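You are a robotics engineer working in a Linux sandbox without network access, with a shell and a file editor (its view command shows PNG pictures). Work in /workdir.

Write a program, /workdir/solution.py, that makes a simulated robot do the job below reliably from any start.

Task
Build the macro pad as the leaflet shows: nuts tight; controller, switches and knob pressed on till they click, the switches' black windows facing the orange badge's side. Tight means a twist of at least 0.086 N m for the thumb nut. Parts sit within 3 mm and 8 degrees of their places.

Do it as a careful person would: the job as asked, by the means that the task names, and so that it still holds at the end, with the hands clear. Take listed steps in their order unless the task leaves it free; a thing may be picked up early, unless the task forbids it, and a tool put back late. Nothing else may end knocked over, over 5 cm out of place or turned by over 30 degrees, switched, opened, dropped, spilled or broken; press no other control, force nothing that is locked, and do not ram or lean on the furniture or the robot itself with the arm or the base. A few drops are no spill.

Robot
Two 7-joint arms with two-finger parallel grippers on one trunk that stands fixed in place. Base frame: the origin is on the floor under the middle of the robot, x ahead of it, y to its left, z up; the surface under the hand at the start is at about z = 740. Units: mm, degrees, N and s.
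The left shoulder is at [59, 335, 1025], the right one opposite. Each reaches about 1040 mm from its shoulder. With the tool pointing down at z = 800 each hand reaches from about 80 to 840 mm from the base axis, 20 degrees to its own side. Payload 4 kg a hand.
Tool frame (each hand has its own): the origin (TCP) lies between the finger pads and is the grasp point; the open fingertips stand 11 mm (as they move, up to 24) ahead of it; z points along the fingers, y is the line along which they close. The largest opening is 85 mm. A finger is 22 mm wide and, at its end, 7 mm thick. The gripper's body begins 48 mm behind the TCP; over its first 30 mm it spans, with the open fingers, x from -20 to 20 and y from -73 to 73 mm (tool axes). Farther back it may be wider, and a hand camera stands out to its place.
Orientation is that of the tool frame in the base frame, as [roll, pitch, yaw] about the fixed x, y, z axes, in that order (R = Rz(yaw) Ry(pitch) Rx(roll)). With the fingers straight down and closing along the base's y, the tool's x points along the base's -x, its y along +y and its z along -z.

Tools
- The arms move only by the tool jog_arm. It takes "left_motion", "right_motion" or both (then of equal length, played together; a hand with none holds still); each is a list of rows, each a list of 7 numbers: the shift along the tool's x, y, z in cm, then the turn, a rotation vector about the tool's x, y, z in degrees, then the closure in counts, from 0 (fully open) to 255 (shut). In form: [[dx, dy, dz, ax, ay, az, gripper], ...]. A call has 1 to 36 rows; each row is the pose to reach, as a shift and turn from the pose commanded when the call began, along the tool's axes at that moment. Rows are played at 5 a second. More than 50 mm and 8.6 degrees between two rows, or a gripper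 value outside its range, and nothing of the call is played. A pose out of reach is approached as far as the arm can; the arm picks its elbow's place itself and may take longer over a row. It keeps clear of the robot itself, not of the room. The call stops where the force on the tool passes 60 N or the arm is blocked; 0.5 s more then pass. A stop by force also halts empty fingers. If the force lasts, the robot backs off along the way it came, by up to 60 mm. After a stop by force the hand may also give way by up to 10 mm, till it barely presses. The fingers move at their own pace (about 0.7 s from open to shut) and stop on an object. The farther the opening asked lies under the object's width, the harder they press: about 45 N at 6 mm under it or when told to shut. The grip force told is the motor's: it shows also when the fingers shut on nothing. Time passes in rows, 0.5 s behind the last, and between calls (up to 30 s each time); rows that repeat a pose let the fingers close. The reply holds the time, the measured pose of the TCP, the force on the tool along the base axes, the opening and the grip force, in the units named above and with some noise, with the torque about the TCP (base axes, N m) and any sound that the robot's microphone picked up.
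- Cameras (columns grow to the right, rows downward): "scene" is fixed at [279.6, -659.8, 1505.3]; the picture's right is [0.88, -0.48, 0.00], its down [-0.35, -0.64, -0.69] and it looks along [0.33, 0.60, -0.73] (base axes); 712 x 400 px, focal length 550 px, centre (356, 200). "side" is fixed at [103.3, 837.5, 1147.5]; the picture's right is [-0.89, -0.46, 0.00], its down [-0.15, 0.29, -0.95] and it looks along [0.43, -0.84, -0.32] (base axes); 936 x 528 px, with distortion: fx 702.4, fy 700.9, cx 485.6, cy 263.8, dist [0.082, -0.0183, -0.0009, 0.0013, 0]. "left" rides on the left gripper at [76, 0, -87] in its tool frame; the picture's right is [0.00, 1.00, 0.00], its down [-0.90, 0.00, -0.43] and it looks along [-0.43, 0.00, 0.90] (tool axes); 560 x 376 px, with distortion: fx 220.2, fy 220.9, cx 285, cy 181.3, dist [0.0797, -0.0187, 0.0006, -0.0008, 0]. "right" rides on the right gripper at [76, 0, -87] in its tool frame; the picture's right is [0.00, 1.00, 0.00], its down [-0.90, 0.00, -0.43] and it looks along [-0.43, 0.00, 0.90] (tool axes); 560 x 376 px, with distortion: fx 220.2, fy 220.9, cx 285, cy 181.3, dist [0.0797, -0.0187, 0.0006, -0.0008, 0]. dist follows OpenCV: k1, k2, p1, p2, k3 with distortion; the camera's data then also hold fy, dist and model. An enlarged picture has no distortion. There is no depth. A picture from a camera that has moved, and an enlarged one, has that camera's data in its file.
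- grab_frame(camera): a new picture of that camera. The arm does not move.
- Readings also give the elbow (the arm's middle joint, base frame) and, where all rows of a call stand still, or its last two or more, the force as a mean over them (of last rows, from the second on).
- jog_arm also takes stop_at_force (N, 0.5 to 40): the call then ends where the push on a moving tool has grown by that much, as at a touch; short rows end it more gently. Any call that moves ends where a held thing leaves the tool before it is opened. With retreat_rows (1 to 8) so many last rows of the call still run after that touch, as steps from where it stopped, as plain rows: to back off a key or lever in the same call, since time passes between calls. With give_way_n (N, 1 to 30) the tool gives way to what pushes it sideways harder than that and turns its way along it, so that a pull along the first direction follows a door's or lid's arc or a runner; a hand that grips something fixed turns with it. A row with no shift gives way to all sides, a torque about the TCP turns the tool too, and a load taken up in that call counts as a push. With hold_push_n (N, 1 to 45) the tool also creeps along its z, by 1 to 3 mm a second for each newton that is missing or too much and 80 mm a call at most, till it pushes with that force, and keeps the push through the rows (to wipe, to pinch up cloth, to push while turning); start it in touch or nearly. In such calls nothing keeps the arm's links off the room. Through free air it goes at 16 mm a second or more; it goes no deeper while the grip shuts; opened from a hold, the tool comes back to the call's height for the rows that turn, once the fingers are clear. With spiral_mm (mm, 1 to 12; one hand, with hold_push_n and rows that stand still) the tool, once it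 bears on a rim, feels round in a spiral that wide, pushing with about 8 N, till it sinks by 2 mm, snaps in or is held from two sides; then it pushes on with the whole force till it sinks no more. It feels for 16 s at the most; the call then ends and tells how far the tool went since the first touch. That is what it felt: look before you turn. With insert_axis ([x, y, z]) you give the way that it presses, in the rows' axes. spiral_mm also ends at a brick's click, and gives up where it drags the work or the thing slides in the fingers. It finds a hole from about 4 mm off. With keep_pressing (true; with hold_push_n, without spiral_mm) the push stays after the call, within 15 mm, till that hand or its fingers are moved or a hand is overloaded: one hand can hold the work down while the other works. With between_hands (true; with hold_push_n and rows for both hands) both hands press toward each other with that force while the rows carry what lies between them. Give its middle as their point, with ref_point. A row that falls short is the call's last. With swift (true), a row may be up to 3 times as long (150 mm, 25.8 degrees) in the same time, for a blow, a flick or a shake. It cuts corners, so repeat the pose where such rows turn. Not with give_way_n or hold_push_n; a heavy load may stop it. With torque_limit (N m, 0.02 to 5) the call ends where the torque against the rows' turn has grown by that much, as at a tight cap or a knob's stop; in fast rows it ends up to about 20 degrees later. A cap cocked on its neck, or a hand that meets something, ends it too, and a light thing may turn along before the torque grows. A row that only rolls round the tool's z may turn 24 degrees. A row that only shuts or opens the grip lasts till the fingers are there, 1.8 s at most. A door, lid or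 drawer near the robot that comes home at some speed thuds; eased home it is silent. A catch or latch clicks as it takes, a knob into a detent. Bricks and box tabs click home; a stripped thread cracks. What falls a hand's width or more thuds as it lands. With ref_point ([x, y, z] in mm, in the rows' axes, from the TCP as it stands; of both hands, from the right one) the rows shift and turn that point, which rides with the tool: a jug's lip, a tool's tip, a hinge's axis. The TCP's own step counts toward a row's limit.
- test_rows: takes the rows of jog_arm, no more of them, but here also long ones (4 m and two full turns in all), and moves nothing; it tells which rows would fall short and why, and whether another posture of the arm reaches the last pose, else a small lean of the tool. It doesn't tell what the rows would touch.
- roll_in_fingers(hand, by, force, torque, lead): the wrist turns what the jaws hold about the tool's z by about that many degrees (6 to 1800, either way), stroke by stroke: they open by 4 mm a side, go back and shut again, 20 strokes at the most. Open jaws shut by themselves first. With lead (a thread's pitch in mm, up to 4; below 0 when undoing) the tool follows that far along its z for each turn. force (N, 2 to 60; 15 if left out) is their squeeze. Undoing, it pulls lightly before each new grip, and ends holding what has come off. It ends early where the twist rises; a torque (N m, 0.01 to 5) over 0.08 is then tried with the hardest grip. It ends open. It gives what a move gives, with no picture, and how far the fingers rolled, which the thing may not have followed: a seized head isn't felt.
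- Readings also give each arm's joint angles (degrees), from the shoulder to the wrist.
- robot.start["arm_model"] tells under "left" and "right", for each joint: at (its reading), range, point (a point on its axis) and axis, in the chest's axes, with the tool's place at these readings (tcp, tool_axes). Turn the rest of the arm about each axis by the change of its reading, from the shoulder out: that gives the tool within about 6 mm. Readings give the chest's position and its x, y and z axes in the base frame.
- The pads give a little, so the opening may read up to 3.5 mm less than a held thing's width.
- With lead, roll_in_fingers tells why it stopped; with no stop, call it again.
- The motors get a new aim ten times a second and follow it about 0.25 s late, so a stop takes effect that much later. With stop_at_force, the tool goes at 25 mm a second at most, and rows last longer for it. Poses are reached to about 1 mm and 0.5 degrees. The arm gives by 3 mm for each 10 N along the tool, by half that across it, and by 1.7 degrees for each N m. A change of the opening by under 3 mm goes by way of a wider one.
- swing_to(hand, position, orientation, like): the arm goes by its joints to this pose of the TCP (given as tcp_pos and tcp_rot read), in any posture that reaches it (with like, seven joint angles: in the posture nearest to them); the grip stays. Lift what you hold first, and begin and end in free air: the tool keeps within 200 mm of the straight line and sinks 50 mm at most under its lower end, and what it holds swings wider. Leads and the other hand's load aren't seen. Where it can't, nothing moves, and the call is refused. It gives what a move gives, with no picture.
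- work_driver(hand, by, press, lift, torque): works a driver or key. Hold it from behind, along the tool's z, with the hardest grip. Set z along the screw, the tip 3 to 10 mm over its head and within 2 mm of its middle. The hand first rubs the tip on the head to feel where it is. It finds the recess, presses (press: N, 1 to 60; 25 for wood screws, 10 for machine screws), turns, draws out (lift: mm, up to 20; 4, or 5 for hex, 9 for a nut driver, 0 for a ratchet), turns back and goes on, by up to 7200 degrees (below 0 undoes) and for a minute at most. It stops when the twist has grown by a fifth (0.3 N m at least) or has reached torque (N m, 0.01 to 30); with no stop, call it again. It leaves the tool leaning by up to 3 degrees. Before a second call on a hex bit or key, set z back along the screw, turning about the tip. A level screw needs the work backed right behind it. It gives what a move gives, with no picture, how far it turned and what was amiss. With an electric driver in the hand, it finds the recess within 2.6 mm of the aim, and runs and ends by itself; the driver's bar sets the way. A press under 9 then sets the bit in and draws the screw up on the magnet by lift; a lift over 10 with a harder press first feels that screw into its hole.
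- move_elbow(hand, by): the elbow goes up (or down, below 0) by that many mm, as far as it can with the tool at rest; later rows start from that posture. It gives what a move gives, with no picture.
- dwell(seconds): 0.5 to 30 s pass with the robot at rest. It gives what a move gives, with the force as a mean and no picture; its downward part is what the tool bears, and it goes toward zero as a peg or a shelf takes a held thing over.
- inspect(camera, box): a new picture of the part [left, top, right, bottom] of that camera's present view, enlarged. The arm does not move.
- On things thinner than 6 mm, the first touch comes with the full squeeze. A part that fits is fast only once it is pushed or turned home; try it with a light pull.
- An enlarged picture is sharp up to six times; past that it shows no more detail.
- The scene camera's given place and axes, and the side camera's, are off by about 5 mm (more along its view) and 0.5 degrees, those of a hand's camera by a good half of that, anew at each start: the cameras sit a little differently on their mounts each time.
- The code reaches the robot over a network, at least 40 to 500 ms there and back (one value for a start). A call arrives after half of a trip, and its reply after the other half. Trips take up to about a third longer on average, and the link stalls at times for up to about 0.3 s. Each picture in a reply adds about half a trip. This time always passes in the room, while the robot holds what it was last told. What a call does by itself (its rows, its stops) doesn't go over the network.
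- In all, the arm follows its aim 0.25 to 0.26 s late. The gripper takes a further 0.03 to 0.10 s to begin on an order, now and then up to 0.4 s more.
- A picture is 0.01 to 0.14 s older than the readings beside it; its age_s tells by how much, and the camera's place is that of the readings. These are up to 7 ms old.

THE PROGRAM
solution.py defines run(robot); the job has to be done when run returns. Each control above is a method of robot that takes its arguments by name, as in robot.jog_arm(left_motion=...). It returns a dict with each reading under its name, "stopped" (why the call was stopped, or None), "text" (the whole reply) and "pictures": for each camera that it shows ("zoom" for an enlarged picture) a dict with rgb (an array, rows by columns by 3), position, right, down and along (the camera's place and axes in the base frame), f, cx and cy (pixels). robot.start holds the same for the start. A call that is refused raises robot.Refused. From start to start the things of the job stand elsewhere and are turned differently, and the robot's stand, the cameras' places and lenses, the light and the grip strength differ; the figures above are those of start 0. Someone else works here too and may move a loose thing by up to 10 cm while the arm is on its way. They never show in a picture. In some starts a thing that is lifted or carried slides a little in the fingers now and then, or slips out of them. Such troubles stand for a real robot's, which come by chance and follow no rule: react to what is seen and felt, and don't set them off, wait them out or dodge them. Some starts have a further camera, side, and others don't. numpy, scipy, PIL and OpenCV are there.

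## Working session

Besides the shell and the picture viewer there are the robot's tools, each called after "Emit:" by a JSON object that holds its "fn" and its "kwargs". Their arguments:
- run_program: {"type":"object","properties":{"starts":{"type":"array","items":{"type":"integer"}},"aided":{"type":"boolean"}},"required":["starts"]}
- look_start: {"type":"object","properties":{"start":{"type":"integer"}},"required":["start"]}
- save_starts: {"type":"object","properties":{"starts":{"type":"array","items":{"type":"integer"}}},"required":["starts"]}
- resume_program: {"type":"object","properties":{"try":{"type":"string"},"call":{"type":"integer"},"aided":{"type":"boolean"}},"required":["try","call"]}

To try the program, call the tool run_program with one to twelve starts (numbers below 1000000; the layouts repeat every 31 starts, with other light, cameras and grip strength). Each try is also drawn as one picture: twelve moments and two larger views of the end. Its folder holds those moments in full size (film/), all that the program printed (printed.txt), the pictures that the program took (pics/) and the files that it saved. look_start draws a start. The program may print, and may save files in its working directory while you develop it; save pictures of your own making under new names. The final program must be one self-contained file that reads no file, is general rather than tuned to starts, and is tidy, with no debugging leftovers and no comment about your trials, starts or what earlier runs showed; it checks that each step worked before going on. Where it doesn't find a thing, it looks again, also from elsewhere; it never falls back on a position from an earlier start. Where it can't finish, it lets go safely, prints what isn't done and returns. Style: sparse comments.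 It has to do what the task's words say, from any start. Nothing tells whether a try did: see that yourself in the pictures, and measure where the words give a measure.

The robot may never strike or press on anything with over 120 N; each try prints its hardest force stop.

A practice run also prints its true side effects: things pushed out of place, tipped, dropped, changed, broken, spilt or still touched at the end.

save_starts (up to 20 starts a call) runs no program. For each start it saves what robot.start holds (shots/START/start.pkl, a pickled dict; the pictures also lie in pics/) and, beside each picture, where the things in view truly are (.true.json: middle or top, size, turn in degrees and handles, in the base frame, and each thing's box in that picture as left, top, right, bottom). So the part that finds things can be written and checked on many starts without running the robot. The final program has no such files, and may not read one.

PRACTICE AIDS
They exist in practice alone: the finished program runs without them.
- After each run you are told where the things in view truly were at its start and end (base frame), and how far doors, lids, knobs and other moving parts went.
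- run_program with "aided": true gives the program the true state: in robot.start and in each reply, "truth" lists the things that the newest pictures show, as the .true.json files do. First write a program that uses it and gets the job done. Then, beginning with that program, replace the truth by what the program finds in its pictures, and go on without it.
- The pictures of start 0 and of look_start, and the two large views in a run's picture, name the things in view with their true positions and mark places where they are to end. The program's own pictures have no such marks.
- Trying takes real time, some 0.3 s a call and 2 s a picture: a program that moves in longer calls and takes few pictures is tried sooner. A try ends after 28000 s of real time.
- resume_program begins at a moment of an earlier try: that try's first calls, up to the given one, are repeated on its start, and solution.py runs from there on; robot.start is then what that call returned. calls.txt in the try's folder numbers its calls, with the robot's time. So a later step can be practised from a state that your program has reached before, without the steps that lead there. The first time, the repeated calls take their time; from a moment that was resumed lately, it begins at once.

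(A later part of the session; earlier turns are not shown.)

```bash
cd /workdir && cat src/g_job.py
```

```text
# ---------------------------------------------------------------- the stack of plates

class Stacker(Hands):
    def __init__(self, robot):
        super().__init__(robot)
        self.stack, self.mounted = [], []
        self.loose, self.berths = {}, []

    def blockers(self, plate):
        """The mounted parts, for the top plate at this pose."""
        return [(plate.raised(-PLATES[-1].seat) @ slot.pose, slot.shape.solids) for slot in self.mounted]

    def due(self):
        """The plate that goes on next."""
        return next((sheet for sheet in [BASE] + PLATES if sheet not in self.stack), None)

    def locate(self, sheet):
        """Where the chart shows a plate that is not yet on the stack."""
        if sheet not in self.loose:
            others = [self.locate(plate) for plate in PLATES] if sheet is BASE else [] if sheet is self.due() else [self.pad]
            self.loose[sheet] = self.chart.find_sheet(sheet, [pose for pose in others if pose])
        return self.loose[sheet]

    def view_along(self, arm, sheet, pose, places=(-52, 52), zoom=2.6):
        points = pose([(x, 0, sheet.thick) for x in places])
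        return [self.peek(arm, point, zoom) for point in points[::1 if norm(points[0] - arm.aim.p) < norm(points[-1] - arm.aim.p) else -1]]

    def measure(self, arm, sheet, guess):
        """The pose of a plate from a rough guess, and the pictures that showed it."""
        if guess is None:
            raise Setback(f"the {sheet.name} is not in sight")
        views = self.view_along(arm, sheet, guess)
        level = guess.level().at_height(self.table)
        lying = [guess] + [level.raised(z) for z in (0, 7, 13, 24)]
        leaning = [level.raised(12) @ Pose((0, 0, 0), turn(tilt)) for tilt in ((0, 9, 0), (0, -9, 0), (18, 0, 0), (-18, 0, 0))]
        rounds = [(lying, 0), (leaning, 0), (lying, 10), (lying, -10), (lying[:3], 20), (lying[:3], -20), (lying[:3], 38), (lying[:3], -38)]
        doubt = (9, 9, 5, 6, 6, 9)
        if sheet is BASE:
            rounds, doubt = [([level], shift) for shift in (0, 10, -10)], (9, 9, 0.3, 0.2, 0.2, 9)
        found = []
        for starts, shift in rounds:
            fits = [refine(sheet, start, views, (6, 4, 2.5, 1.5, 0.8, 0.5), (start, doubt)) for q in starts for start in [q @ Pose(EX * shift)]]
            pose = max(fits, key=lambda fit: fit[1])[0]
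            found += [refine(sheet, start, views, (1.5, 0.8, 0.5), (start, doubt), self.blockers(start)) for start in (pose, flipped(pose))]
            pose, score = max(found, key=lambda fit: fit[1])
            if score > 0.82:
                break
        note(sheet.name, pose, "scores", [round(fit[1], 2) for fit in found], "from guess", pose.p - guess.p)
        if score < 0.6:
            raise Setback(f"the {sheet.name} is not where it was seen")
        return pose, views

    def take_sheet(self, arm, sheet, pose, views, onward=lambda grip: math.inf):
        clutter = Clutter(views, pose(sheet.corners), self.table, 115)
        for other, at in self.loose.items():
            if at and other is not sheet:
                clutter.add_plate(at, other.thick)
        floor = self.table
        if self.pad:
            top = self.stack[-1].seat + self.stack[-1].thick
            clutter.add_pad(self.pad, top)
            floor += top * bool(np.abs(self.pad.inv()(pose(box(60, 0, (0,))))[:, 1]).max() < 6 and pose.p[2] > floor + top - 2)
        grip = self.choose(arm, [(0, sheet_grips(sheet, pose, floor))], clutter, onward)
        self.take(arm, sheet, pose, grip)
        self.loose.pop(sheet, None)
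        if pose.tilt < 2.5 and abs(pose.p[2] - self.table - RACK) < 2 and all(norm(pose.p - berth.p) > 30 for berth in self.berths):
            self.berths.append(pose.level().at_height(self.table + RACK))
        return grip

    def put_sheet_aside(self, arm):
        """Lays the held plate where one lay on the rack, or else on bare table."""
        sheet, now = arm.load, arm.pose @ arm.held
        near = vec(470, 0, 0) if sheet is BASE else self.pad.p + EY * 120 * arm.side
        arms = self.arms if sheet is BASE else {arm, self.handiest(self.pad.p)}
        places = []
        for by in range(-90, 91, 15):
            R = rz(now.yaw + by)
            spot, cost = self.bare_spot(near, 52 if sheet is BASE else 46, arms, span=R[:, 0] * 72)
            places.append((cost + abs(by), Pose(spot, R)))
        others = [self.locate(plate) for plate in PLATES if plate not in self.stack and plate is not sheet]
        for berth in self.berths if sheet is not BASE else ():
            if all(beyond(other, berth(box(80, 20, (0,)))).min() > 10 for other in others if other):
                places += [(abs(wrap(at.yaw - now.yaw)) / 3 + norm(at.p - arm.shoulder) / 2 - 600, at) for at in (berth, flipped(berth))]
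        options = []
        for cost, at in places:
            awkward = sum(not arm.reaches(at @ Pose(EZ * 20, tool_down(way))) for way in (0, 180))
            cost += (0, 60, 900)[awkward] + 2000 * (sheet is BASE and not self.well_placed(at))
            options.append((cost, at @ arm.held.inv()))
        tool = self.cheapest(arm, options, arm.opening)
        if tool is None:
            raise Setback(f"there is no room for the {sheet.name}")
        self.set_down(arm, tool, 45)
        self.loose[sheet] = tool @ arm.held
        self.chart.occupy(self.loose[sheet])

    def cover_of(self, arm, sheet, pose):
        """Another plate that lies over this one, with its pose and pictures."""
        points = pose(level_grid((0, 0), sheet.thick / 2, 4, 47, 15).reshape(-1, 3))
        for other in PLATES:
            guess = None if other is sheet or other in self.stack else self.locate(other)
            if guess and beyond(guess, points).min() < 5:
                try:
                    at, views = self.measure(arm, other, guess)
                except Setback:
                    continue
                self.loose[other] = at
                shared = points[beyond(at, points) < 1.5]
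                if len(shared) and at.inv()(shared)[:, 2].mean() < other.thick / 2:
                    return other, at, views
        return None

    def uncover(self, sheet, *also):
        """Measures a loose plate, after moving aside any that lies over it."""
        for _ in PLATES:
            guess = self.locate(sheet)
            arm = self.handiest(guess.p, *also) if guess else None
            pose, views = self.measure(arm, sheet, guess)
            self.loose[sheet] = pose
            cover = self.cover_of(arm, sheet, pose)
            if not cover:
                return arm, pose, views
            self.take_sheet(arm, *cover)
            self.put_sheet_aside(arm)
        raise Setback(f"the {sheet.name} stays covered")

    def well_placed(self, base):
        ends = base([(-70, 0, 0), (70, 0, 0)])
        near = all(norm((end - arm.shoulder)[:2]) < 706 for end in ends for arm in self.arms) and ends[:, 0].min() > 315
        return near and all(self.works_at(self.handiest(point), point) for point in base([(x, y, 0) for x, y in STUDS + [(0, 0)]]))

    def place_base(self):
        """Finds the base, and brings it to the middle if the hands could not work on it."""
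        for _ in range(3):
            arm = self.handiest(self.locate(BASE).p) if self.locate(BASE) else None
            pose, views = self.measure(arm, BASE, self.locate(BASE))
            if self.well_placed(pose):
                self.follow_pad(views, pose)
                self.stack.append(BASE)
                del self.loose[BASE]
                return
            self.take_sheet(arm, BASE, pose, views)
            self.put_sheet_aside(arm)
        raise Setback("the base is still out of reach")

    def follow_pad(self, views, pose):
        """Takes the pad's pose from that of its top plate and from the studs' tips."""
        pad = pose.level().at_height(self.table)
        if not self.mounted:
            pad = refine(Flat(STUD_TIPS), pad, views, (0.9, 0.6), (pad, (0.4, 0.4, 0.05, 0.02, 0.02, 0.3)))[0].level()
        self.pad = pad.at_height(self.table)

    def find_pad(self):
        """Measures the pad anew, and returns pictures of all of it."""
        top = self.stack[-1]
        for again in (False, True):
            arm, guess = self.handiest(self.pad.p), self.pad.raised(top.seat)
            views = self.view_along(arm, top, guess, (-68, 0, 68), 2.3)
            pose, score = refine(top, guess, views, (3, 2, 1.2, 0.7, 0.5), (guess, (3, 3, 0.2, 0.1, 0.1, 2)), self.blockers(guess))
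            note("pad", guess.inv() @ pose, score)
            if score > 0.55 or again:
                self.follow_pad(views, pose)
                return views
            cover = self.due() and self.locate(self.due())
            if cover and norm((cover.p - self.pad.p)[:2]) < 70:
                return views
            found = self.chart.find_sheet(top) or guess
            self.pad = self.measure(self.handiest(found.p), top, found)[0].level().at_height(self.table)

    def beside_pad(self, arm, tool):
        options = [self.over(tool).moved(self.pad.R[:, 1] * y) for y in (-78, 78)]
        return self.cheapest(arm, [(self.effort(arm, q) - min(self.chart.room[self.chart.cell(q.p)], 40) / 20, q) for q in options], arm.opening)

    def check_held_plate(self, arm):
        """Corrects the held plate's pose by a picture, and makes sure that the pad is still beside it."""
        sheet, guess, camera = arm.load, arm.pose @ arm.held, View(arm.lens, arm)
        end = min((1, -1), key=lambda end: norm(guess(EX * 92 * end) - camera.pos) + 1000 * (camera.margin(camera.project(guess(EX * 92 * end))) < 8))
        view = arm.look(guess(EX * 62 * end), 1.4)
        fits = []
        for x, pitch in ((0, 0), (0, 6), (0, -6), (5, 0), (-5, 0), (0, 14), (0, -14)):
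            start = guess @ Pose((x, 0, 0), turn([0, pitch, 0]))
            fits.append(refine(sheet, start, [view], (3, 2, 1.2, 0.7, 0.5), (start, (4, 1, 2, 1, 4, 1.5))))
            if fits[-1][1] > 0.9:
                break
        pose, score = max(fits, key=lambda fit: fit[1])
        top, below = self.stack[-1], self.pad.raised(self.stack[-1].seat)
        seen, clear = refine(top, below, [view], (3, 1.5, 0.8), (below, (3, 3, 0.2, 0.1, 0.1, 2)), [(pose, sheet.solids)])
        note("held", guess.inv() @ pose, score, len(fits), "pad", below.inv() @ seen, clear, "view", view.n)
        if score < 0.6:
            return False
        arm.held = arm.pose.inv() @ pose
        if clear < 0.4 or norm(seen.p - below.p) > 3:
            raise Setback("the pad is not where it was")
        return True

    def lower_plate(self, arm, sheet):
        """Brings the held plate onto the studs and tells whether it went on."""
        for _ in range(3):
            seat = self.pad.raised(sheet.seat)
            stage = self.beside_pad(arm, seat @ arm.held.inv())
            if stage is None:
                return False
            self.travel(arm, stage, rest=2)
            if not self.check_held_plate(arm):
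                return False
            tool = seat @ arm.held.inv()
            if not self.allows(arm, tool, arm.opening):
                return False
            hover = tool.raised(STUD_TOP + 3 - sheet.seat)
            self.travel(arm, hover.raised(8))
            arm.move(hover, step=4)
            self.align(arm, hover)
            met = arm.feel(tool.raised(2.5), 4, 2.5)
            note("lowered", met, seat.inv() @ arm.pose @ arm.held)
            if (arm.pose @ arm.held).p[2] - self.table < STUD_TOP - 3:
                self.let_go(arm)
                return True
            arm.move(hover.raised(6), step=5)
        raise Setback(f"the {sheet.name} did not go onto the studs")

    @staticmethod
    def align(arm, goal):
        """Nudges the tool until the holes at both ends of its plate are over the studs."""
        for _ in range(5):
            off, spin = (goal.p - arm.pose.p) * vec(1, 1, 0), rotvec(goal.R @ arm.pose.R.T)
            if norm(off) + abs(spin[2]) * 1.43 <= 0.55:
                return
            arm.play([Pose(arm.aim.p + 0.7 * off, turn(0.7 * spin) @ arm.aim.R)] * 2)

    def press_at(self, arm, point, force):
        """Presses down with shut fingers; returns how far above the point they stopped."""
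        tool = self.cheapest(arm, [(self.effort(arm, q), q) for way in (90, -90)
                                   for q in [Pose(point + EZ * tip_ahead(0), tool_down(self.pad.yaw + way))]], 0)
        if tool is None:
            raise Setback("the place to press is out of reach")
        self.travel(arm, tool.raised(22), grip=0)
        arm.move(tool.raised(8), step=5)
        arm.feel(tool.raised(-10), force, 2.5)
        height = arm.pose.p[2] - tool.p[2]
        arm.move(Pose(arm.aim.p, tool.R).at_height(tool.p[2] + 20))
        return height

    def seat_plate(self, arm, sheet):
        """Tells whether the plate lies flat on the stack, if need be after a light press on its high end."""
        seat = self.pad.raised(sheet.seat)
        for _ in range(3):
            views = self.view_along(arm, sheet, seat)
            starts = [seat @ Pose((0, 0, z), turn([0, pitch, 0])) for z, pitch in ((0, 0), (4, 0), (4, 3), (4, -3))]
            pose, score = max((refine(sheet, start, views, (2, 1.2, 0.7, 0.5), (start, (2, 2, 3, 3, 3, 2))) for start in starts), key=lambda fit: fit[1])
            ends = np.array([(-80, 0, sheet.thick), (80, 0, sheet.thick)])
            off = pose(ends) - seat(ends)
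            note("laid", seat.inv() @ pose, score, "ends", off[:, 2])
            if score < 0.6 or np.abs(off[:, :2]).max() > 2.5 or off[:, 2].min() < -2.5:
                break
            if off[:, 2].max() < 1.6:
                self.stack.append(sheet)
                self.loose.pop(sheet, None)
                self.follow_pad(views, pose)
                return True
            self.press_at(arm, pose(ends)[off[:, 2].argmax()], 6)
        return False

    def lay_plate(self, sheet):
        for _ in range(4):
            arm, pose, views = self.uncover(sheet, self.pad.p)
            if norm((pose.p - self.pad.p)[:2]) < 3 and abs(wrap(pose.yaw - self.pad.yaw)) < 3 and self.seat_plate(arm, sheet):
                return

            def onward(grip):
                tool = self.pad.raised(sheet.seat) @ pose.inv() @ grip.tool
                return self.effort(arm, tool, grip.tool) if self.allows(arm, tool, grip.width) and self.beside_pad(arm, tool) else math.inf

            if not (self.take_sheet(arm, sheet, pose, views, onward).final and self.lower_plate(arm, sheet)):
                self.put_sheet_aside(arm)
            elif self.seat_plate(arm, sheet):
                return
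            else:
                break
        raise Setback(f"the {sheet.name} does not lie flat on the stack")

    def board_offset(self):
        """How far the circuit board lies off under the outermost cut-outs of the switch plate."""
        views = self.find_pad()
        top = self.pad.raised(PLATES[-1].seat)
< truncated lines 286-421 >
...   return arm.holds() and norm(shift) < 1.6 and tilt < 7 and score > 0.3

    def find_slot(self, arm, slot):
        view = arm.look((self.pad @ slot.pose).p, 2.8)
        top = self.pad.raised(PLATES[-1].seat)
        pose, score = refine(PLATES[-1], top, [view], (2.5, 1.5, 0.8, 0.5), (top, (2, 2, 0.1, 0.1, 0.1, 1)), self.blockers(top))
        note("slot", slot.name, top.inv() @ pose, score, "view", view.n)
        if score < 0.3:
            raise Setback("the pad is not where it was")
        self.pad = pad = pose.level().at_height(self.table)
        if slot.marks:
            pad, score = refine(slot.marks, pad, [view], (0.8, 0.5), (pad, (0.4, 0.4, 0.05, 0.02, 0.02, 0.02)))
            note("marks", self.pad.inv()(pad.p), score)
        return pad @ slot.pose

    def mount(self, arm, slot):
        """Makes the held part fast in its slot. Returns False if it has to be gripped anew first."""
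        hold = slot.shape.hold
        for _ in range(3):
            stage = self.stage(arm, self.mounting_turn(arm, slot, arm.held), (self.pad @ slot.pose).p)
            if stage is None:
                return False
            self.travel(arm, stage, rest=2)
            if not self.check_held(arm):
                return False
            target = self.find_slot(arm, slot)
            R = self.mounting_turn(arm, slot, arm.held)
            tool = Pose(target.p - R @ arm.held.p, R)
            self.travel(arm, tool.raised(hold.hover + 7))
            for _ in range(2):
                arm.move(tool.raised(hold.hover), step=3.5)
                arm.settle(tool)
                if (self.screw_on if slot.shape is NUT else self.press_on)(arm, slot, tool):
                    return True
                arm.move(arm.aim.raised(3), step=3)
        raise Setback(f"the {slot.name} did not go into its place")

    def press_on(self, arm, slot, tool):
        hold, clicks = slot.shape.hold, self.link.clicks
        for force in (8, 16, 28):
            arm.feel(tool.raised(-8), force, 2)
            note("pressed", force, tool.inv()(arm.pose.p) * vec(1, 1, -1), arm.force)
            height = arm.pose.p[2] - tool.p[2]
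            if self.link.clicks > clicks or height > hold.rim:
                break
        if self.link.clicks == clicks and height > 2.5:
            return False
        facing = [done for done in self.mounted if abs(done.pose.p[0] - slot.pose.p[0]) < 1 and done.shape is not NUT]
        for other in facing:
            arm.play([arm.aim.moved(0.9 * unit(self.pad.R @ (slot.pose.p - other.pose.p)))])
        self.let_go(arm, 3.2)
        for loose in [slot] + facing:
            if self.link.clicks <= clicks and not self.press_home(arm, loose) and loose is slot:
                raise Setback(f"the {slot.name} did not click home")
        return True

    def press_home(self, arm, slot):
        """Presses on a part in its slot with the fingertips and tells whether it is home."""
        hold, clicks = slot.shape.hold, self.link.clicks
        height = self.press_at(arm, (self.pad @ slot.pose)((0, hold.tips[1] / 2, hold.top)), 25)
        note("pressed with the fingertips", float(height), self.link.clicks - clicks)
        return self.link.clicks > clicks or abs(height) < 1

    def screw_on(self, arm, slot, tool):
        for force in (3, 8):
            met = arm.feel(tool.raised(0.5), force, 1.5)
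            note("nut at", force, met, tool.inv()(arm.pose.p) * vec(1, 1, -1))
            if met and arm.pose.p[2] - tool.p[2] < NUT.hold.rim:
                self.tighten(arm, slot)
                return True
        return False

    def tighten(self, arm, slot):
        """Spins the nut down in quick strokes, tightens it slowly with the hardest grip, and feels where its top is.

        The open fingers turn back above the nut, clear of its neighbour and of the knob's shaft. They close as low
        as the controller's sockets let them."""
        arm.load, tight, stalls = None, False, 0
        middle = arm.aim.at_height(self.table + DECK + (5.5 if slot.pose.p[0] < 0 else 3.2) + tip_ahead(0))
        arm.set_grip(0)
        firm, apart = max(NUT.hold.width - 260 / max(arm.read("grip_force"), 10), 0), NUT.hold.width + 6.5
        for _ in range(14):
            high = arm.aim.p[2] - middle.p[2]
            stroke = [(roll, high, firm) for roll in (*range(0, 145, 24), 144)] + [(144, high, apart)]
            stroke += [(roll, 12.5, apart) for roll in (*range(144, -145, -24), -144)] + [(-144, 0, apart)] * 3
            stroke += [(roll, 0, firm) for roll in range(-144, 1, 24)]
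            poses = [Pose(middle.p + EZ * lift, middle.R @ rz(roll)) for roll, lift, _ in stroke]
            reply = arm.play(poses, [opening for _, _, opening in stroke], torque_limit=0.06)
            note("stroke", arm.pose.p, arm.force, arm.opening, arm.read("grip_force"), round(rotvec(middle.R.T @ arm.pose.R)[2]), reply["stopped"])
            stalls = stalls + 1 if reply["twisted"] and 0 < rotvec(middle.R.T @ arm.pose.R)[2] < 75 else 0
            if arm.opening < NUT.hold.width - 2:
                break
            if reply["stopped"] or reply["short"]:
                if not self.regrip_nut(arm, middle, apart):
                    break
                reply = arm.play([middle @ Pose((0, 0, 0), rz(roll)) for roll in range(2, 61, 2)], torque_limit=NUT_TWIST)
                note("tightened", arm.read("grip_force"), arm.pose.p, arm.force, arm.opening, round(rotvec(middle.R.T @ arm.pose.R)[2]), reply["stopped"])
                tight = arm.opening > NUT.hold.width - 2 and (reply["twisted"] or stalls > 3)
                if tight:
                    arm.play([arm.aim @ Pose((0, 0, 0), rz(roll)) for roll in (2, 4, 6, 8, 8, 8)])
                    note("twist", arm.read("ft_torque")[2], extra(self.link.last))
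                if tight or not self.regrip_nut(arm, middle, apart):
                    break
        arm.set_grip(apart)
        arm.move(arm.aim.raised(25))
        height = self.press_at(arm, (self.pad @ slot.pose)((0, 0, NUT.hold.top)), 3)
        note("nut top", float(height))
        if not tight or abs(height) > 1.2:
            raise Setback(f"the {slot.name} did not come tight")

    @staticmethod
    def regrip_nut(arm, tool, apart):
        """Lets go of the nut, turns back above it and tells whether the hardest grip got it again."""
        arm.set_grip(apart)
        arm.move(arm.aim.raised(12.5), tool.raised(12.5))
        if arm.feel(tool, 6, 4.2):
            return False
        arm.set_grip(0)
        return arm.opening > NUT.hold.width - 2

    def finish_in_place(self, arm, slot, pose):
        """Tells whether a part that already sits in its slot could be made fast there."""
        shape, off = slot.shape, (self.pad @ slot.pose).inv() @ pose
        if norm(off.p[:2]) > 2 or off.tilt > 10 or off.p[2] > shape.hold.hover + 1.5 or (abs(off.yaw) > 8 and not shape.round):
            return False
        if shape is not NUT:
            return self.press_home(arm, slot)
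        tool = Pose(pose(NUT.hold.tips) + EZ * tip_ahead(0), self.mounting_turn(arm, slot, None))
        self.travel(arm, tool.raised(20), NUT.hold.width + 6)
        if arm.feel(tool, 3.5):
            return False
        self.tighten(arm, slot)
        return True

    @staticmethod
    def awkwardness(arm, shape, pose):
        """What it costs that the arm lacks good ways to take a part that lies so."""
        if pose.tilt > 50:
            ways = [Pose(pose.p + EZ * 20, tool_down(bearing(pose.R[:, 2]) + way, lean)) for way, lean in ((180, 32), (0, -45))]
            return 20 * (not arm.reaches(ways[0])) + 3 * (not arm.reaches(ways[1]))
        return 0 if shape.round else 3 * sum(not arm.reaches(grip.tool) for grip in final_grips(shape, pose.level(), 0))

    def put_part_aside(self, arm, arms):
        """Sets the held part down on bare table, as upright as the wrist can."""
        shape, held = arm.load, arm.held
        avoid = [(s.point, 48) for s in self.chart.sightings] + [(self.pad((x, 0, 0)), 100) for x in (-60, 0, 60)]
        costs, options, tool = release_costs(shape, held), [], None
        for near in ((arm.aim.p + self.pad.p) / 2, vec(580, 60 * arm.side, 0), vec(520, 220 * arm.side, 0), vec(480, -60 * arm.side, 0)):
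            spot, crowd = self.bare_spot(near, 45, arms, avoid)
            for yaw, (lean, cost) in product(range(0, 360, 15), zip(LEANS, costs)):
                R = tool_down(yaw, lean)
                way = Pose(spot - R @ held(shape.middle), R)
                way = way.raised(self.table - (way @ held)(shape.corners)[:, 2].min())
                options.append((self.effort(arm, way) + self.awkwardness(arm, shape, way @ held) + cost + crowd / 100, way))
            tool = self.cheapest(arm, options, arm.opening + SPARE_OPENING)
            if any(way is tool and cost < costs.min() + 16 for cost, way in options):
                break
        if tool is None:
            raise Setback(f"there is no room for the {shape.name}")
        self.set_down(arm, tool, 16)
        self.chart.sightings.append(Sighting(vec(*(tool @ held)(shape.middle)[:2], self.table + 10), {shape: 2.0}, 0, 35))

    def fit_part(self, slot):
        self.wanted = shape = slot.shape
        for _ in range(7):
            arm, pose, above = self.find_part(slot)
            if self.finish_in_place(arm, slot, pose):
                self.mounted.append(slot)
                return
            clutter = Clutter([above], pose(shape.corners), self.table, 45)
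            clutter.add_pad(self.pad, DECK)
            floor = max(pose(shape.corners)[:, 2].min(), self.table + DECK * bool(beyond(self.pad, pose(shape.middle)) < 0))
            place = (self.pad @ slot.pose).p

            def onward(grip):
                held = grip.tool.inv() @ pose
                R = self.mounting_turn(arm, slot, held)
                tool = Pose(place - R @ held.p, R)
                return self.effort(arm, tool, grip.tool) if arm.reaches(tool, 3) and arm.reaches(self.over(tool)) and self.stage(arm, R, place) else math.inf

            kinds = (0, final_grips), (25, moving_grips), (90, rough_grips)
            grip = self.choose(arm, [(least, kind(shape, pose, floor)) for least, kind in kinds], clutter, onward)
            self.take(arm, shape, pose, grip)
            if grip.final and self.mount(arm, slot):
                self.mounted.append(slot)
                return
            self.put_part_aside(arm, {arm, self.handiest(place)})
        raise Setback(f"the {slot.name} did not go into its place")

    def take_stock(self):
        """Surveys the table and the pad afresh."""
        self.survey()
        self.loose = {}
        if self.pad is None:
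            return
        views = self.find_pad()
        self.chart.sightings = [s for s in self.chart.sightings if beyond(self.pad, s.point) > 7 and abs(s.point[1]) < 490]
        if self.wanted:
            strays = sorted((stray for view in views for stray in spot_strays(view, self.pad, self.mounted)), key=lambda stray: -stray[0])
            close = [Sighting(point, {self.wanted: area / 60}, 0, 0) for area, point in strays if beyond(self.pad, point) < 4]
            close += [seen for view in views for seen in spot_things(view, self.table) if 4 < beyond(self.pad, seen.point) < 20]
            close = [seen for k, seen in enumerate(close) if all(norm((seen.point - other.point)[:2]) > 11 for other in close[:k])]
            for seen in close:
                note("stray", self.pad.inv()(seen.point), {shape.name: round(odds, 2) for shape, odds in seen.odds.items()})
                self.chart.forget(seen.point)
            self.chart.sightings += close

    def check_work(self):
        """Looks the pad over and presses on any part that looks wrong, or on all if clicks are missing."""
        views = self.find_pad()
        wrong = [self.pad.inv()(point) for view in views for _, point in spot_strays(view, self.pad, self.mounted)]
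        note("check", wrong, "clicks", self.link.clicks)
        snapped = [slot for slot in SLOTS if slot.shape is not NUT]
        for slot in snapped:
            if slot not in self.mounted:
                self.fit_part(slot)
            elif self.link.clicks < len(snapped) or any(norm((point - slot.pose.p)[:2]) < 8 for point in wrong):
                if not self.press_home(self.handiest(self.pad.p), slot):
                    self.mounted.remove(slot)
                    self.wanted = slot.shape
                    raise Setback(f"the {slot.name} is not home")

    def free_hands(self):
        """Puts down whatever is held: in a good place if it can, or else where the hand is."""
        for arm in self.arms:
            arm.resync()
            if arm.load and arm.holds():
                try:
                    self.put_part_aside(arm, [arm]) if arm.load in SHAPES else self.put_sheet_aside(arm)
                except Setback:
                    if arm.holds():
                        arm.feel(arm.aim.at_height(self.table), 2.5, 4.5)
                        self.let_go(arm)
            arm.load = None

    def steps(self):
        yield "survey of the table", self.survey
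        for arm in self.arms:
            yield f"calibration of the {arm.name} camera", partial(self.calibrate, arm)
        yield BASE.name, self.place_base
        for sheet in PLATES:
            yield sheet.name, partial(self.lay_plate, sheet)
        yield "squaring of the stack", self.square_stack
        yield "survey of the small parts", self.take_stock
        for slot in SLOTS:
            yield slot.name, partial(self.fit_part, slot)
        yield "final check", self.check_work

    def persist(self, name, step):
        for attempt in range(12):
            try:
                if attempt:
                    self.free_hands()
                    self.take_stock()
                step()
                return True
            except Exception as trouble:
                print(f"{name}: {trouble}")
                note("TROUBLE", trouble_text(trouble))
        return False

    def build(self, first=0):
        """Does the steps in their order and returns the names of those that are not done."""
        steps = list(self.steps())
        for k, (name, step) in list(enumerate(steps))[first:]:
            note("STEP", k, name, checkpoint(self, k))
            if not self.persist(name, step):
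                return [name for name, _ in steps[k:]]
        return []

    def finish(self):
        for action in (self.free_hands, *(partial(self.park, arm) for arm in self.arms)):
            for _ in range(3):
                try:
                    action()
                    break
                except Setback as trouble:
                    print(f"While clearing the hands: {trouble}")


def run(robot):
    builder = Builder(robot)
    left = builder.build()
    builder.finish()
    print("Not done: " + ", ".join(left) if left else "The macro pad is built.")
```

```bash
cd /workdir && sed -n 284,424p src/g_job.py
```

```text
        views = self.find_pad()
        top = self.pad.raised(PLATES[-1].seat)
        top = refine(PLATES[-1], top, views, (1.5, 0.8, 0.5), (top, (2, 2, 0.1, 0.1, 0.1, 1)))[0].level().at_height(self.table)
        starts = [top @ Pose((x, y, 0)) for x, y in product((0, -0.9, 0.9), repeat=2)]
        board, score = max((refine(BOARD_MARKS, q, views, (0.8, 0.5), (q, (1, 1, 0.05, 0.02, 0.02, 0.5))) for q in starts), key=lambda fit: fit[1])
        note("board", top.inv() @ board, score, "studs", top.inv() @ self.pad)
        ends = np.array([(-45, 0, 0), (45, 0, 0)])
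        return (top.inv() @ board)(ends) - ends

    def reach_beside(self, places, tips, opening):
        """Lowers the fingers at the first of these places round the pad that is free; returns the arm, or None."""
        for place in places:
            point = self.pad(place) + EZ * (tips + tip_ahead(opening))
            arm = self.handiest(point)
            tool = self.cheapest(arm, [(self.effort(arm, q), q) for way in (0, 180) for q in [Pose(point, tool_down(self.pad.yaw + way))]], opening)
            if tool:
                self.travel(arm, tool.at_height(tool.p[2] - tips + 30), opening, rest=1)
                if not arm.feel(tool, 3.5, 4):
                    return arm
                arm.move(arm.aim.raised(20))
        return None

    def push_plates(self, ends):
        """Pushes the plates lengthwise until they all bear on the studs."""
        arm = self.reach_beside([(end * (HALF_LENGTH + 16), 0, 0) for end in ends], 11.5, 0)
        if arm:
            start = arm.aim
            way = self.pad.R[:, 0] * np.sign((self.pad.p - start.p) @ self.pad.R[:, 0])
            met = arm.feel(start.moved(way * 8), 3, 1)
            note("pushed", met, self.pad.inv()(arm.pose.p), arm.force)
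            arm.move(start, start.raised(20))

    def pinch_plates(self, end):
        """Brings the long edges of the plates flush with the base's near one end."""
        arm = self.reach_beside([(end * x, 0, 0) for x in (55, 30, 75)], 4, 2 * HALF_WIDTH + SPARE_OPENING)
        if arm:
            arm.set_grip(2 * HALF_WIDTH - 4, 3)
            note("pinched", arm.opening, arm.read("grip_force"), arm.force)
            self.let_go(arm)

    def square_stack(self):
        """Lines the circuit board up with the switch plate, without which no switch would stay in."""
        off = self.board_offset()
        for first in (1, -1, 1):
            if np.abs(off).max() < 0.35:
                return
            for end, across in zip((-1, 1), off[:, 1]):
                if abs(across) > 0.2:
                    self.pinch_plates(end)
            if abs(off[0, 0]) > 0.2:
                self.push_plates((first, -first))
            off = self.board_offset()
        if np.abs(off).max() > 0.8:
            raise Setback("the circuit board lies off under the switch plate")


# ---------------------------------------------------------------- the small parts

class Builder(Stacker):
    def __init__(self, robot):
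        super().__init__(robot)
        self.doubted, self.wanted = [], None

    def examine(self, arm, sighting, wanted, visits):
        """Looks closely at a sighting: the merit, shape and pose of what lies there, and the picture from above."""
        point, odds = sighting.point, sighting.odds
        above = self.peek(arm, point, 3.2, turned=90 * bool(visits))
        seen = min(spot_things(above, point[2] - 10), key=lambda s: norm(s.point - point), default=None)
        if seen and norm(seen.point - point) < sighting.leeway:
            point, odds = seen.point, seen.odds
        aslant = self.peek(arm, point, 3.6, unlike=above)
        for view in (above, aslant) if beyond(self.pad, point) < 30 else ():
            view.cache["built"] = compare_with_built(view, self.pad, self.mounted)[1].astype(np.uint8)
        rivals = sorted((shape for shape in odds if shape is not wanted and odds[shape] > 0.2), key=lambda shape: -odds[shape])
        ranked = identify([wanted] + rivals[:2], point, [above, aslant], self.table)
        note("examined", point, [(round(m, 2), s.name) for m, s, _ in ranked], ranked[0][2], "views", above.n)
        score, shape, pose = max(ranked, key=lambda rank: rank[0] + 0.03 * (rank[1] is wanted))
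        if pose.tilt < (5 if shape is CONTROLLER else 9):
            pose = Pose(pose(shape.middle) - pose.level().R @ shape.middle, pose.level().R)
        gap, sight = pose(shape.corners)[:, 2].min() - self.table, pose.p - above.pos
        return score, shape, pose.moved(-gap * sight / sight[2]) if gap < 1.5 else pose, above

    def find_part(self, slot):
        wanted, place = slot.shape, (self.pad @ slot.pose).p

        def promise(sighting):
            return sighting.odds.get(wanted, 0) * (1 - norm(sighting.point - place) / 3000)

        while True:
            sighting = max(self.chart.sightings, key=promise, default=None)
            if sighting is None or promise(sighting) < 0.03:
                raise Setback(f"no {wanted.name} is in sight")
            arm = self.handiest(sighting.point, place)
            visits = sum(norm(point - sighting.point) < 15 for point in self.doubted)
            self.doubted.append(sighting.point)
            odds, sighting.odds[wanted] = sighting.odds[wanted], 0
            score, shape, pose, above = self.examine(arm, sighting, wanted, visits)
            if any(norm((self.pad @ done.pose).p - pose.p) < 3 for done in self.mounted):
                sighting.odds = {}
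            elif score < max(0.78 - 0.06 * visits, 0.62):
                sighting.odds[wanted] = min(odds, 1) * 0.5 * ramp(score, 0.45, 0.8) * (shape is wanted)
            elif shape is wanted:
                self.doubted.pop()
                self.chart.sightings.remove(sighting)
                return arm, pose, above
            else:
                sighting.odds = {shape: 1.0}

    def mounting_turn(self, arm, slot, held):
        """The tool's orientation in which the held part goes into its slot."""
        target = self.pad @ slot.pose
        if slot.shape is NUT:
            return tool_down(bearing(target.p - arm.shoulder) + arm.side * 150)
        if slot.shape is KNOB:
            ways = [Pose(target.p + EZ * 30, tool_down(target.yaw + way)) for way in (0, 180)]
            return min(ways, key=lambda tool: abs(arm.twist(tool) - 140)).R
        return target.R @ held.R.T.round()

    def stage(self, arm, R, point):
        """A pose from which the camera sees the point from above and the held part against bare table."""
        options = []
        for x, y in product((76, 56, 36, 10, -15), (0, 20, -20, 38, -38, 56, -56)):
            pose = self.over(Pose(point - R @ vec(x, y, 0), R))
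            behind = pose((-40, 0, 88))
            crowd = max(18 - beyond(self.pad, behind), 0) + max(16 - self.chart.room[self.chart.cell(behind)], 0) / 10
            options.append((math.hypot(76 - x, y) / 25 + crowd + norm(pose.p - arm.aim.p) / 80, pose))
        return self.cheapest(arm, options, 20)

    def check_held(self, arm):
        """Corrects the held part's pose by a picture, and tells whether it still sits as it was taken."""
        shape, guess = arm.load, arm.pose @ arm.held
        view = arm.look(guess(shape.middle), 4.5)
        pose, score = refine(shape, guess, [view], (2.5, 1.5, 1.0, 0.6, 0.4), (guess, (1.5, 1.5, 0.3, 3, 3, 0.1 if shape.round else 2)))
        held = arm.pose.inv() @ pose
        shift, tilt = held(shape.hold.tips) - arm.held(shape.hold.tips), angle(held.R[:, 2], -EZ)
        note("held", shift, "tilt", tilt, "score", score, "agree", agreement(shape, pose, view), "view", view.n)
        arm.held = held
        return arm.holds() and norm(shift) < 1.6 and tilt < 7 and score > 0.3

    def find_slot(self, arm, slot):
        view = arm.look((self.pad @ slot.pose).p, 2.8)
```

```bash
cd /workdir && sed -n 255,300p runs/033_start8/printed.txt | cut -c1-220; ls -la runs/033_start8/ | head -20; ls -la --time-style=full-iso runs/033_start*/printed.txt runs/032_start*/printed.txt
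```

```text
[710 1381s] grip right moving cost 63.6 63.86 lean 2.01 at [0.  0.  0.4] crowd 0.0
[713 1389s] took False 0.49 opening 15.8 force 23.0 off [-0.2   0.06 -0.88]
[716 1395s] set down -0.22 lean 5.0 opening 15.8
[722 1401s] examined [ 511.23 -100.01  749.7 ] [(np.float64(0.9), 'yellow switch')] <[505.27 -97.82 746.49] tilt 117.5 yaw -16.1> views 175
[722 1401s] grip right moving cost 40.48 44.55 lean 38.0 at [0.  0.  0.4] crowd 0.0
[726 1415s] took False -0.77 opening 15.5 force 23.0 off [-0.08  0.7   0.03]
[729 1425s] set down 0.94 lean 49.0 opening 15.5
[735 1432s] examined [494.36 -74.06 749.7 ] [(np.float64(0.95), 'yellow switch')] <[494.84 -74.46 747.11] tilt 28.9 yaw -136.6> views 177
[735 1432s] grip right moving cost 28.06 28.34 lean 0.25 at [0.  0.  0.4] crowd 0.0
[738 1441s] took False -0.08 opening 15.7 force 21.5 off [-0.14 -0.17  0.08]
[741 1447s] set down -0.38 lean 28.0 opening 15.7
[747 1454s] examined [489.18 -73.97 749.7 ] [(np.float64(0.95), 'yellow switch')] <[489.32 -74.24 747.97] tilt 0.0 yaw -180.0> views 179
[747 1454s] grip right final cost 0.0 2.74 lean 0.0 at [0.  0.  2.8] crowd 0.0
[750 1462s] took False 0.17 opening 11.3 force 9.9 off [ 0.58  0.06 -0.47]
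[753 1465s] held [-0.14  0.01 -0.01] tilt 0.32 score 0.98 agree 0.94 view 181
[754 1465s] slot yellow switch 8 <[-0.02  0.42  0.01] tilt 0.0 yaw -0.1> 0.92 view 182
[758 1471s]    SOUND heard: snap | stopped in row 8 (right hand): the force on the tool changed by as much as was asked; the commanded pose now lies on the row's line, as far along as the tool got
[758 1471s] pressed 8 [0.27 0.05 0.36] [0.  0.  1.2]
[761 1474s] STEP 25 knob call 761
knob: no knob is in sight
[761 1474s] TROUBLE no knob is in sight
[787 1508s] pad <[-0.33 -0.27  0.03] tilt 0.0 yaw -0.0> 0.93
[787 1508s] stray [-38.21  -8.04  27.6 ] {'knob': np.float64(2.06)}
[787 1508s] stray [35.69  9.96 27.6 ] {'knob': np.float64(1.49)}
[791 1515s] examined [506.52  31.79 767.3 ] [(np.float64(0.05), 'knob')] <[506.81  33.29 752.5 ] tilt 180.0 yaw 17.2> views 198
[795 1523s] examined [432.3   15.14 767.3 ] [(np.float64(0.1), 'knob')] <[430.25  15.46 753.49] tilt 180.0 yaw -176.8> views 200
knob: no knob is in sight
[795 1523s] TROUBLE no knob is in sight
[821 1558s] pad <[-0.02 -0.05  0.07] tilt 0.0 yaw -0.0> 0.93
[821 1558s] stray [-38.78  -8.01  27.6 ] {'knob': np.float64(1.78)}
[821 1558s] stray [34.45  9.89 27.6 ] {'knob': np.float64(0.97)}
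[825 1565s] examined [507.11  31.78 767.3 ] [(np.float64(0.06), 'knob')] <[505.18  19.82 763.28] tilt 152.4 yaw -148.4> views 217
[829 1573s] examined [433.56  15.25 767.3 ] [(np.float64(0.1), 'knob')] <[430.41  15.7  753.88] tilt 180.0 yaw 155.8> views 219
knob: no knob is in sight
[829 1573s] TROUBLE no knob is in sight
[855 1607s] pad <[0.13 0.24 0.01] tilt 0.0 yaw -0.1> 0.86
[855 1607s] stray [-38.32  -8.37  27.6 ] {'knob': np.float64(1.89)}
[855 1607s] stray [35.1  10.11 27.6 ] {'knob': np.float64(1.24)}
[859 1614s] examined [506.54  31.88 767.3 ] [(np.float64(0.08), 'knob')] <[506.36  20.32 761.41] tilt 132.0 yaw 140.7> views 236
[863 1622s] examined [432.77  14.83 767.3 ] [(np.float64(0.14), 'knob')] <[430.58  15.62 767.04] tilt 180.0 yaw -168.9> views 238
knob: no knob is in sight
[863 1622s] TROUBLE no knob is in sight
[889 1656s] pad <[ 0.09 -0.21  0.05] tilt 0.0 yaw -0.0> 0.91
[889 1656s] stray [-38.65  -7.71  27.6 ] {'knob': np.float64(1.72)}
[889 1656s] stray [34.92  9.99 27.6 ] {'knob': np.float64(1.16)}
[893 1664s] examined [506.77  31.39 767.3 ] [(np.float64(0.06), 'knob')] <[505.27  33.19 753.26] tilt 180.0 yaw -19.2> views 255
total 38140
drwxr-xr-x  2 agent agent    4096 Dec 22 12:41 .
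drwxr-xr-x 77 agent agent    4096 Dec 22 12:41 ..
-rw-r--r--  1 agent agent   23379 Jan  1  1970 calls.txt
-rw-r--r--  1 agent agent 6227281 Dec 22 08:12 chart_1.pkl
-rw-r--r--  1 agent agent 6192215 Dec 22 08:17 chart_10.pkl
-rw-r--r--  1 agent agent 6208387 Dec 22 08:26 chart_11.pkl
-rw-r--r--  1 agent agent 6227000 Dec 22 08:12 chart_2.pkl
-rw-r--r--  1 agent agent 6167570 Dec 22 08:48 chart_22.pkl
-rw-r--r--  1 agent agent 6226761 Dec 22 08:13 chart_3.pkl
-rw-r--r--  1 agent agent 1325299 Jan  1  1970 film.png
-rw-r--r--  1 agent agent   30575 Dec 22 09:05 printed.txt
-rw-r--r--  1 agent agent  125228 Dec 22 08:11 solution.py
-rw-r--r--  1 agent agent    2165 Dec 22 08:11 state_0.pkl
-rw-r--r--  1 agent agent   10334 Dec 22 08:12 state_1.pkl
-rw-r--r--  1 agent agent    7355 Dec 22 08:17 state_10.pkl
-rw-r--r--  1 agent agent    7268 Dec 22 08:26 state_11.pkl
-rw-r--r--  1 agent agent    7266 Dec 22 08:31 state_12.pkl
-rw-r--r--  1 agent agent    7084 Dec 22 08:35 state_13.pkl
-rw-r--r--  1 agent agent    6902 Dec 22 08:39 state_14.pkl
-rw-r--r-- 1 agent agent 23155 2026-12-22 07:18:56.808469738 +0000 runs/032_start0/printed.txt
-rw-r--r-- 1 agent agent 35326 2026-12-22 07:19:14.092470204 +0000 runs/032_start14/printed.txt
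-rw-r--r-- 1 agent agent 25291 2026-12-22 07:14:49.200463069 +0000 runs/032_start4/printed.txt
-rw-r--r-- 1 agent agent 27342 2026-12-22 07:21:00.620473073 +0000 runs/032_start7/printed.txt
-rw-r--r-- 1 agent agent 23802 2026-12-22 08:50:43.396618055 +0000 runs/033_start14/printed.txt
-rw-r--r-- 1 agent agent 29481 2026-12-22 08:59:55.732632932 +0000 runs/033_start15/printed.txt
-rw-r--r-- 1 agent agent 24797 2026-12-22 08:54:45.260624570 +0000 runs/033_start6/printed.txt
-rw-r--r-- 1 agent agent 30575 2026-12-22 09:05:51.576642517 +0000 runs/033_start8/printed.txt
```

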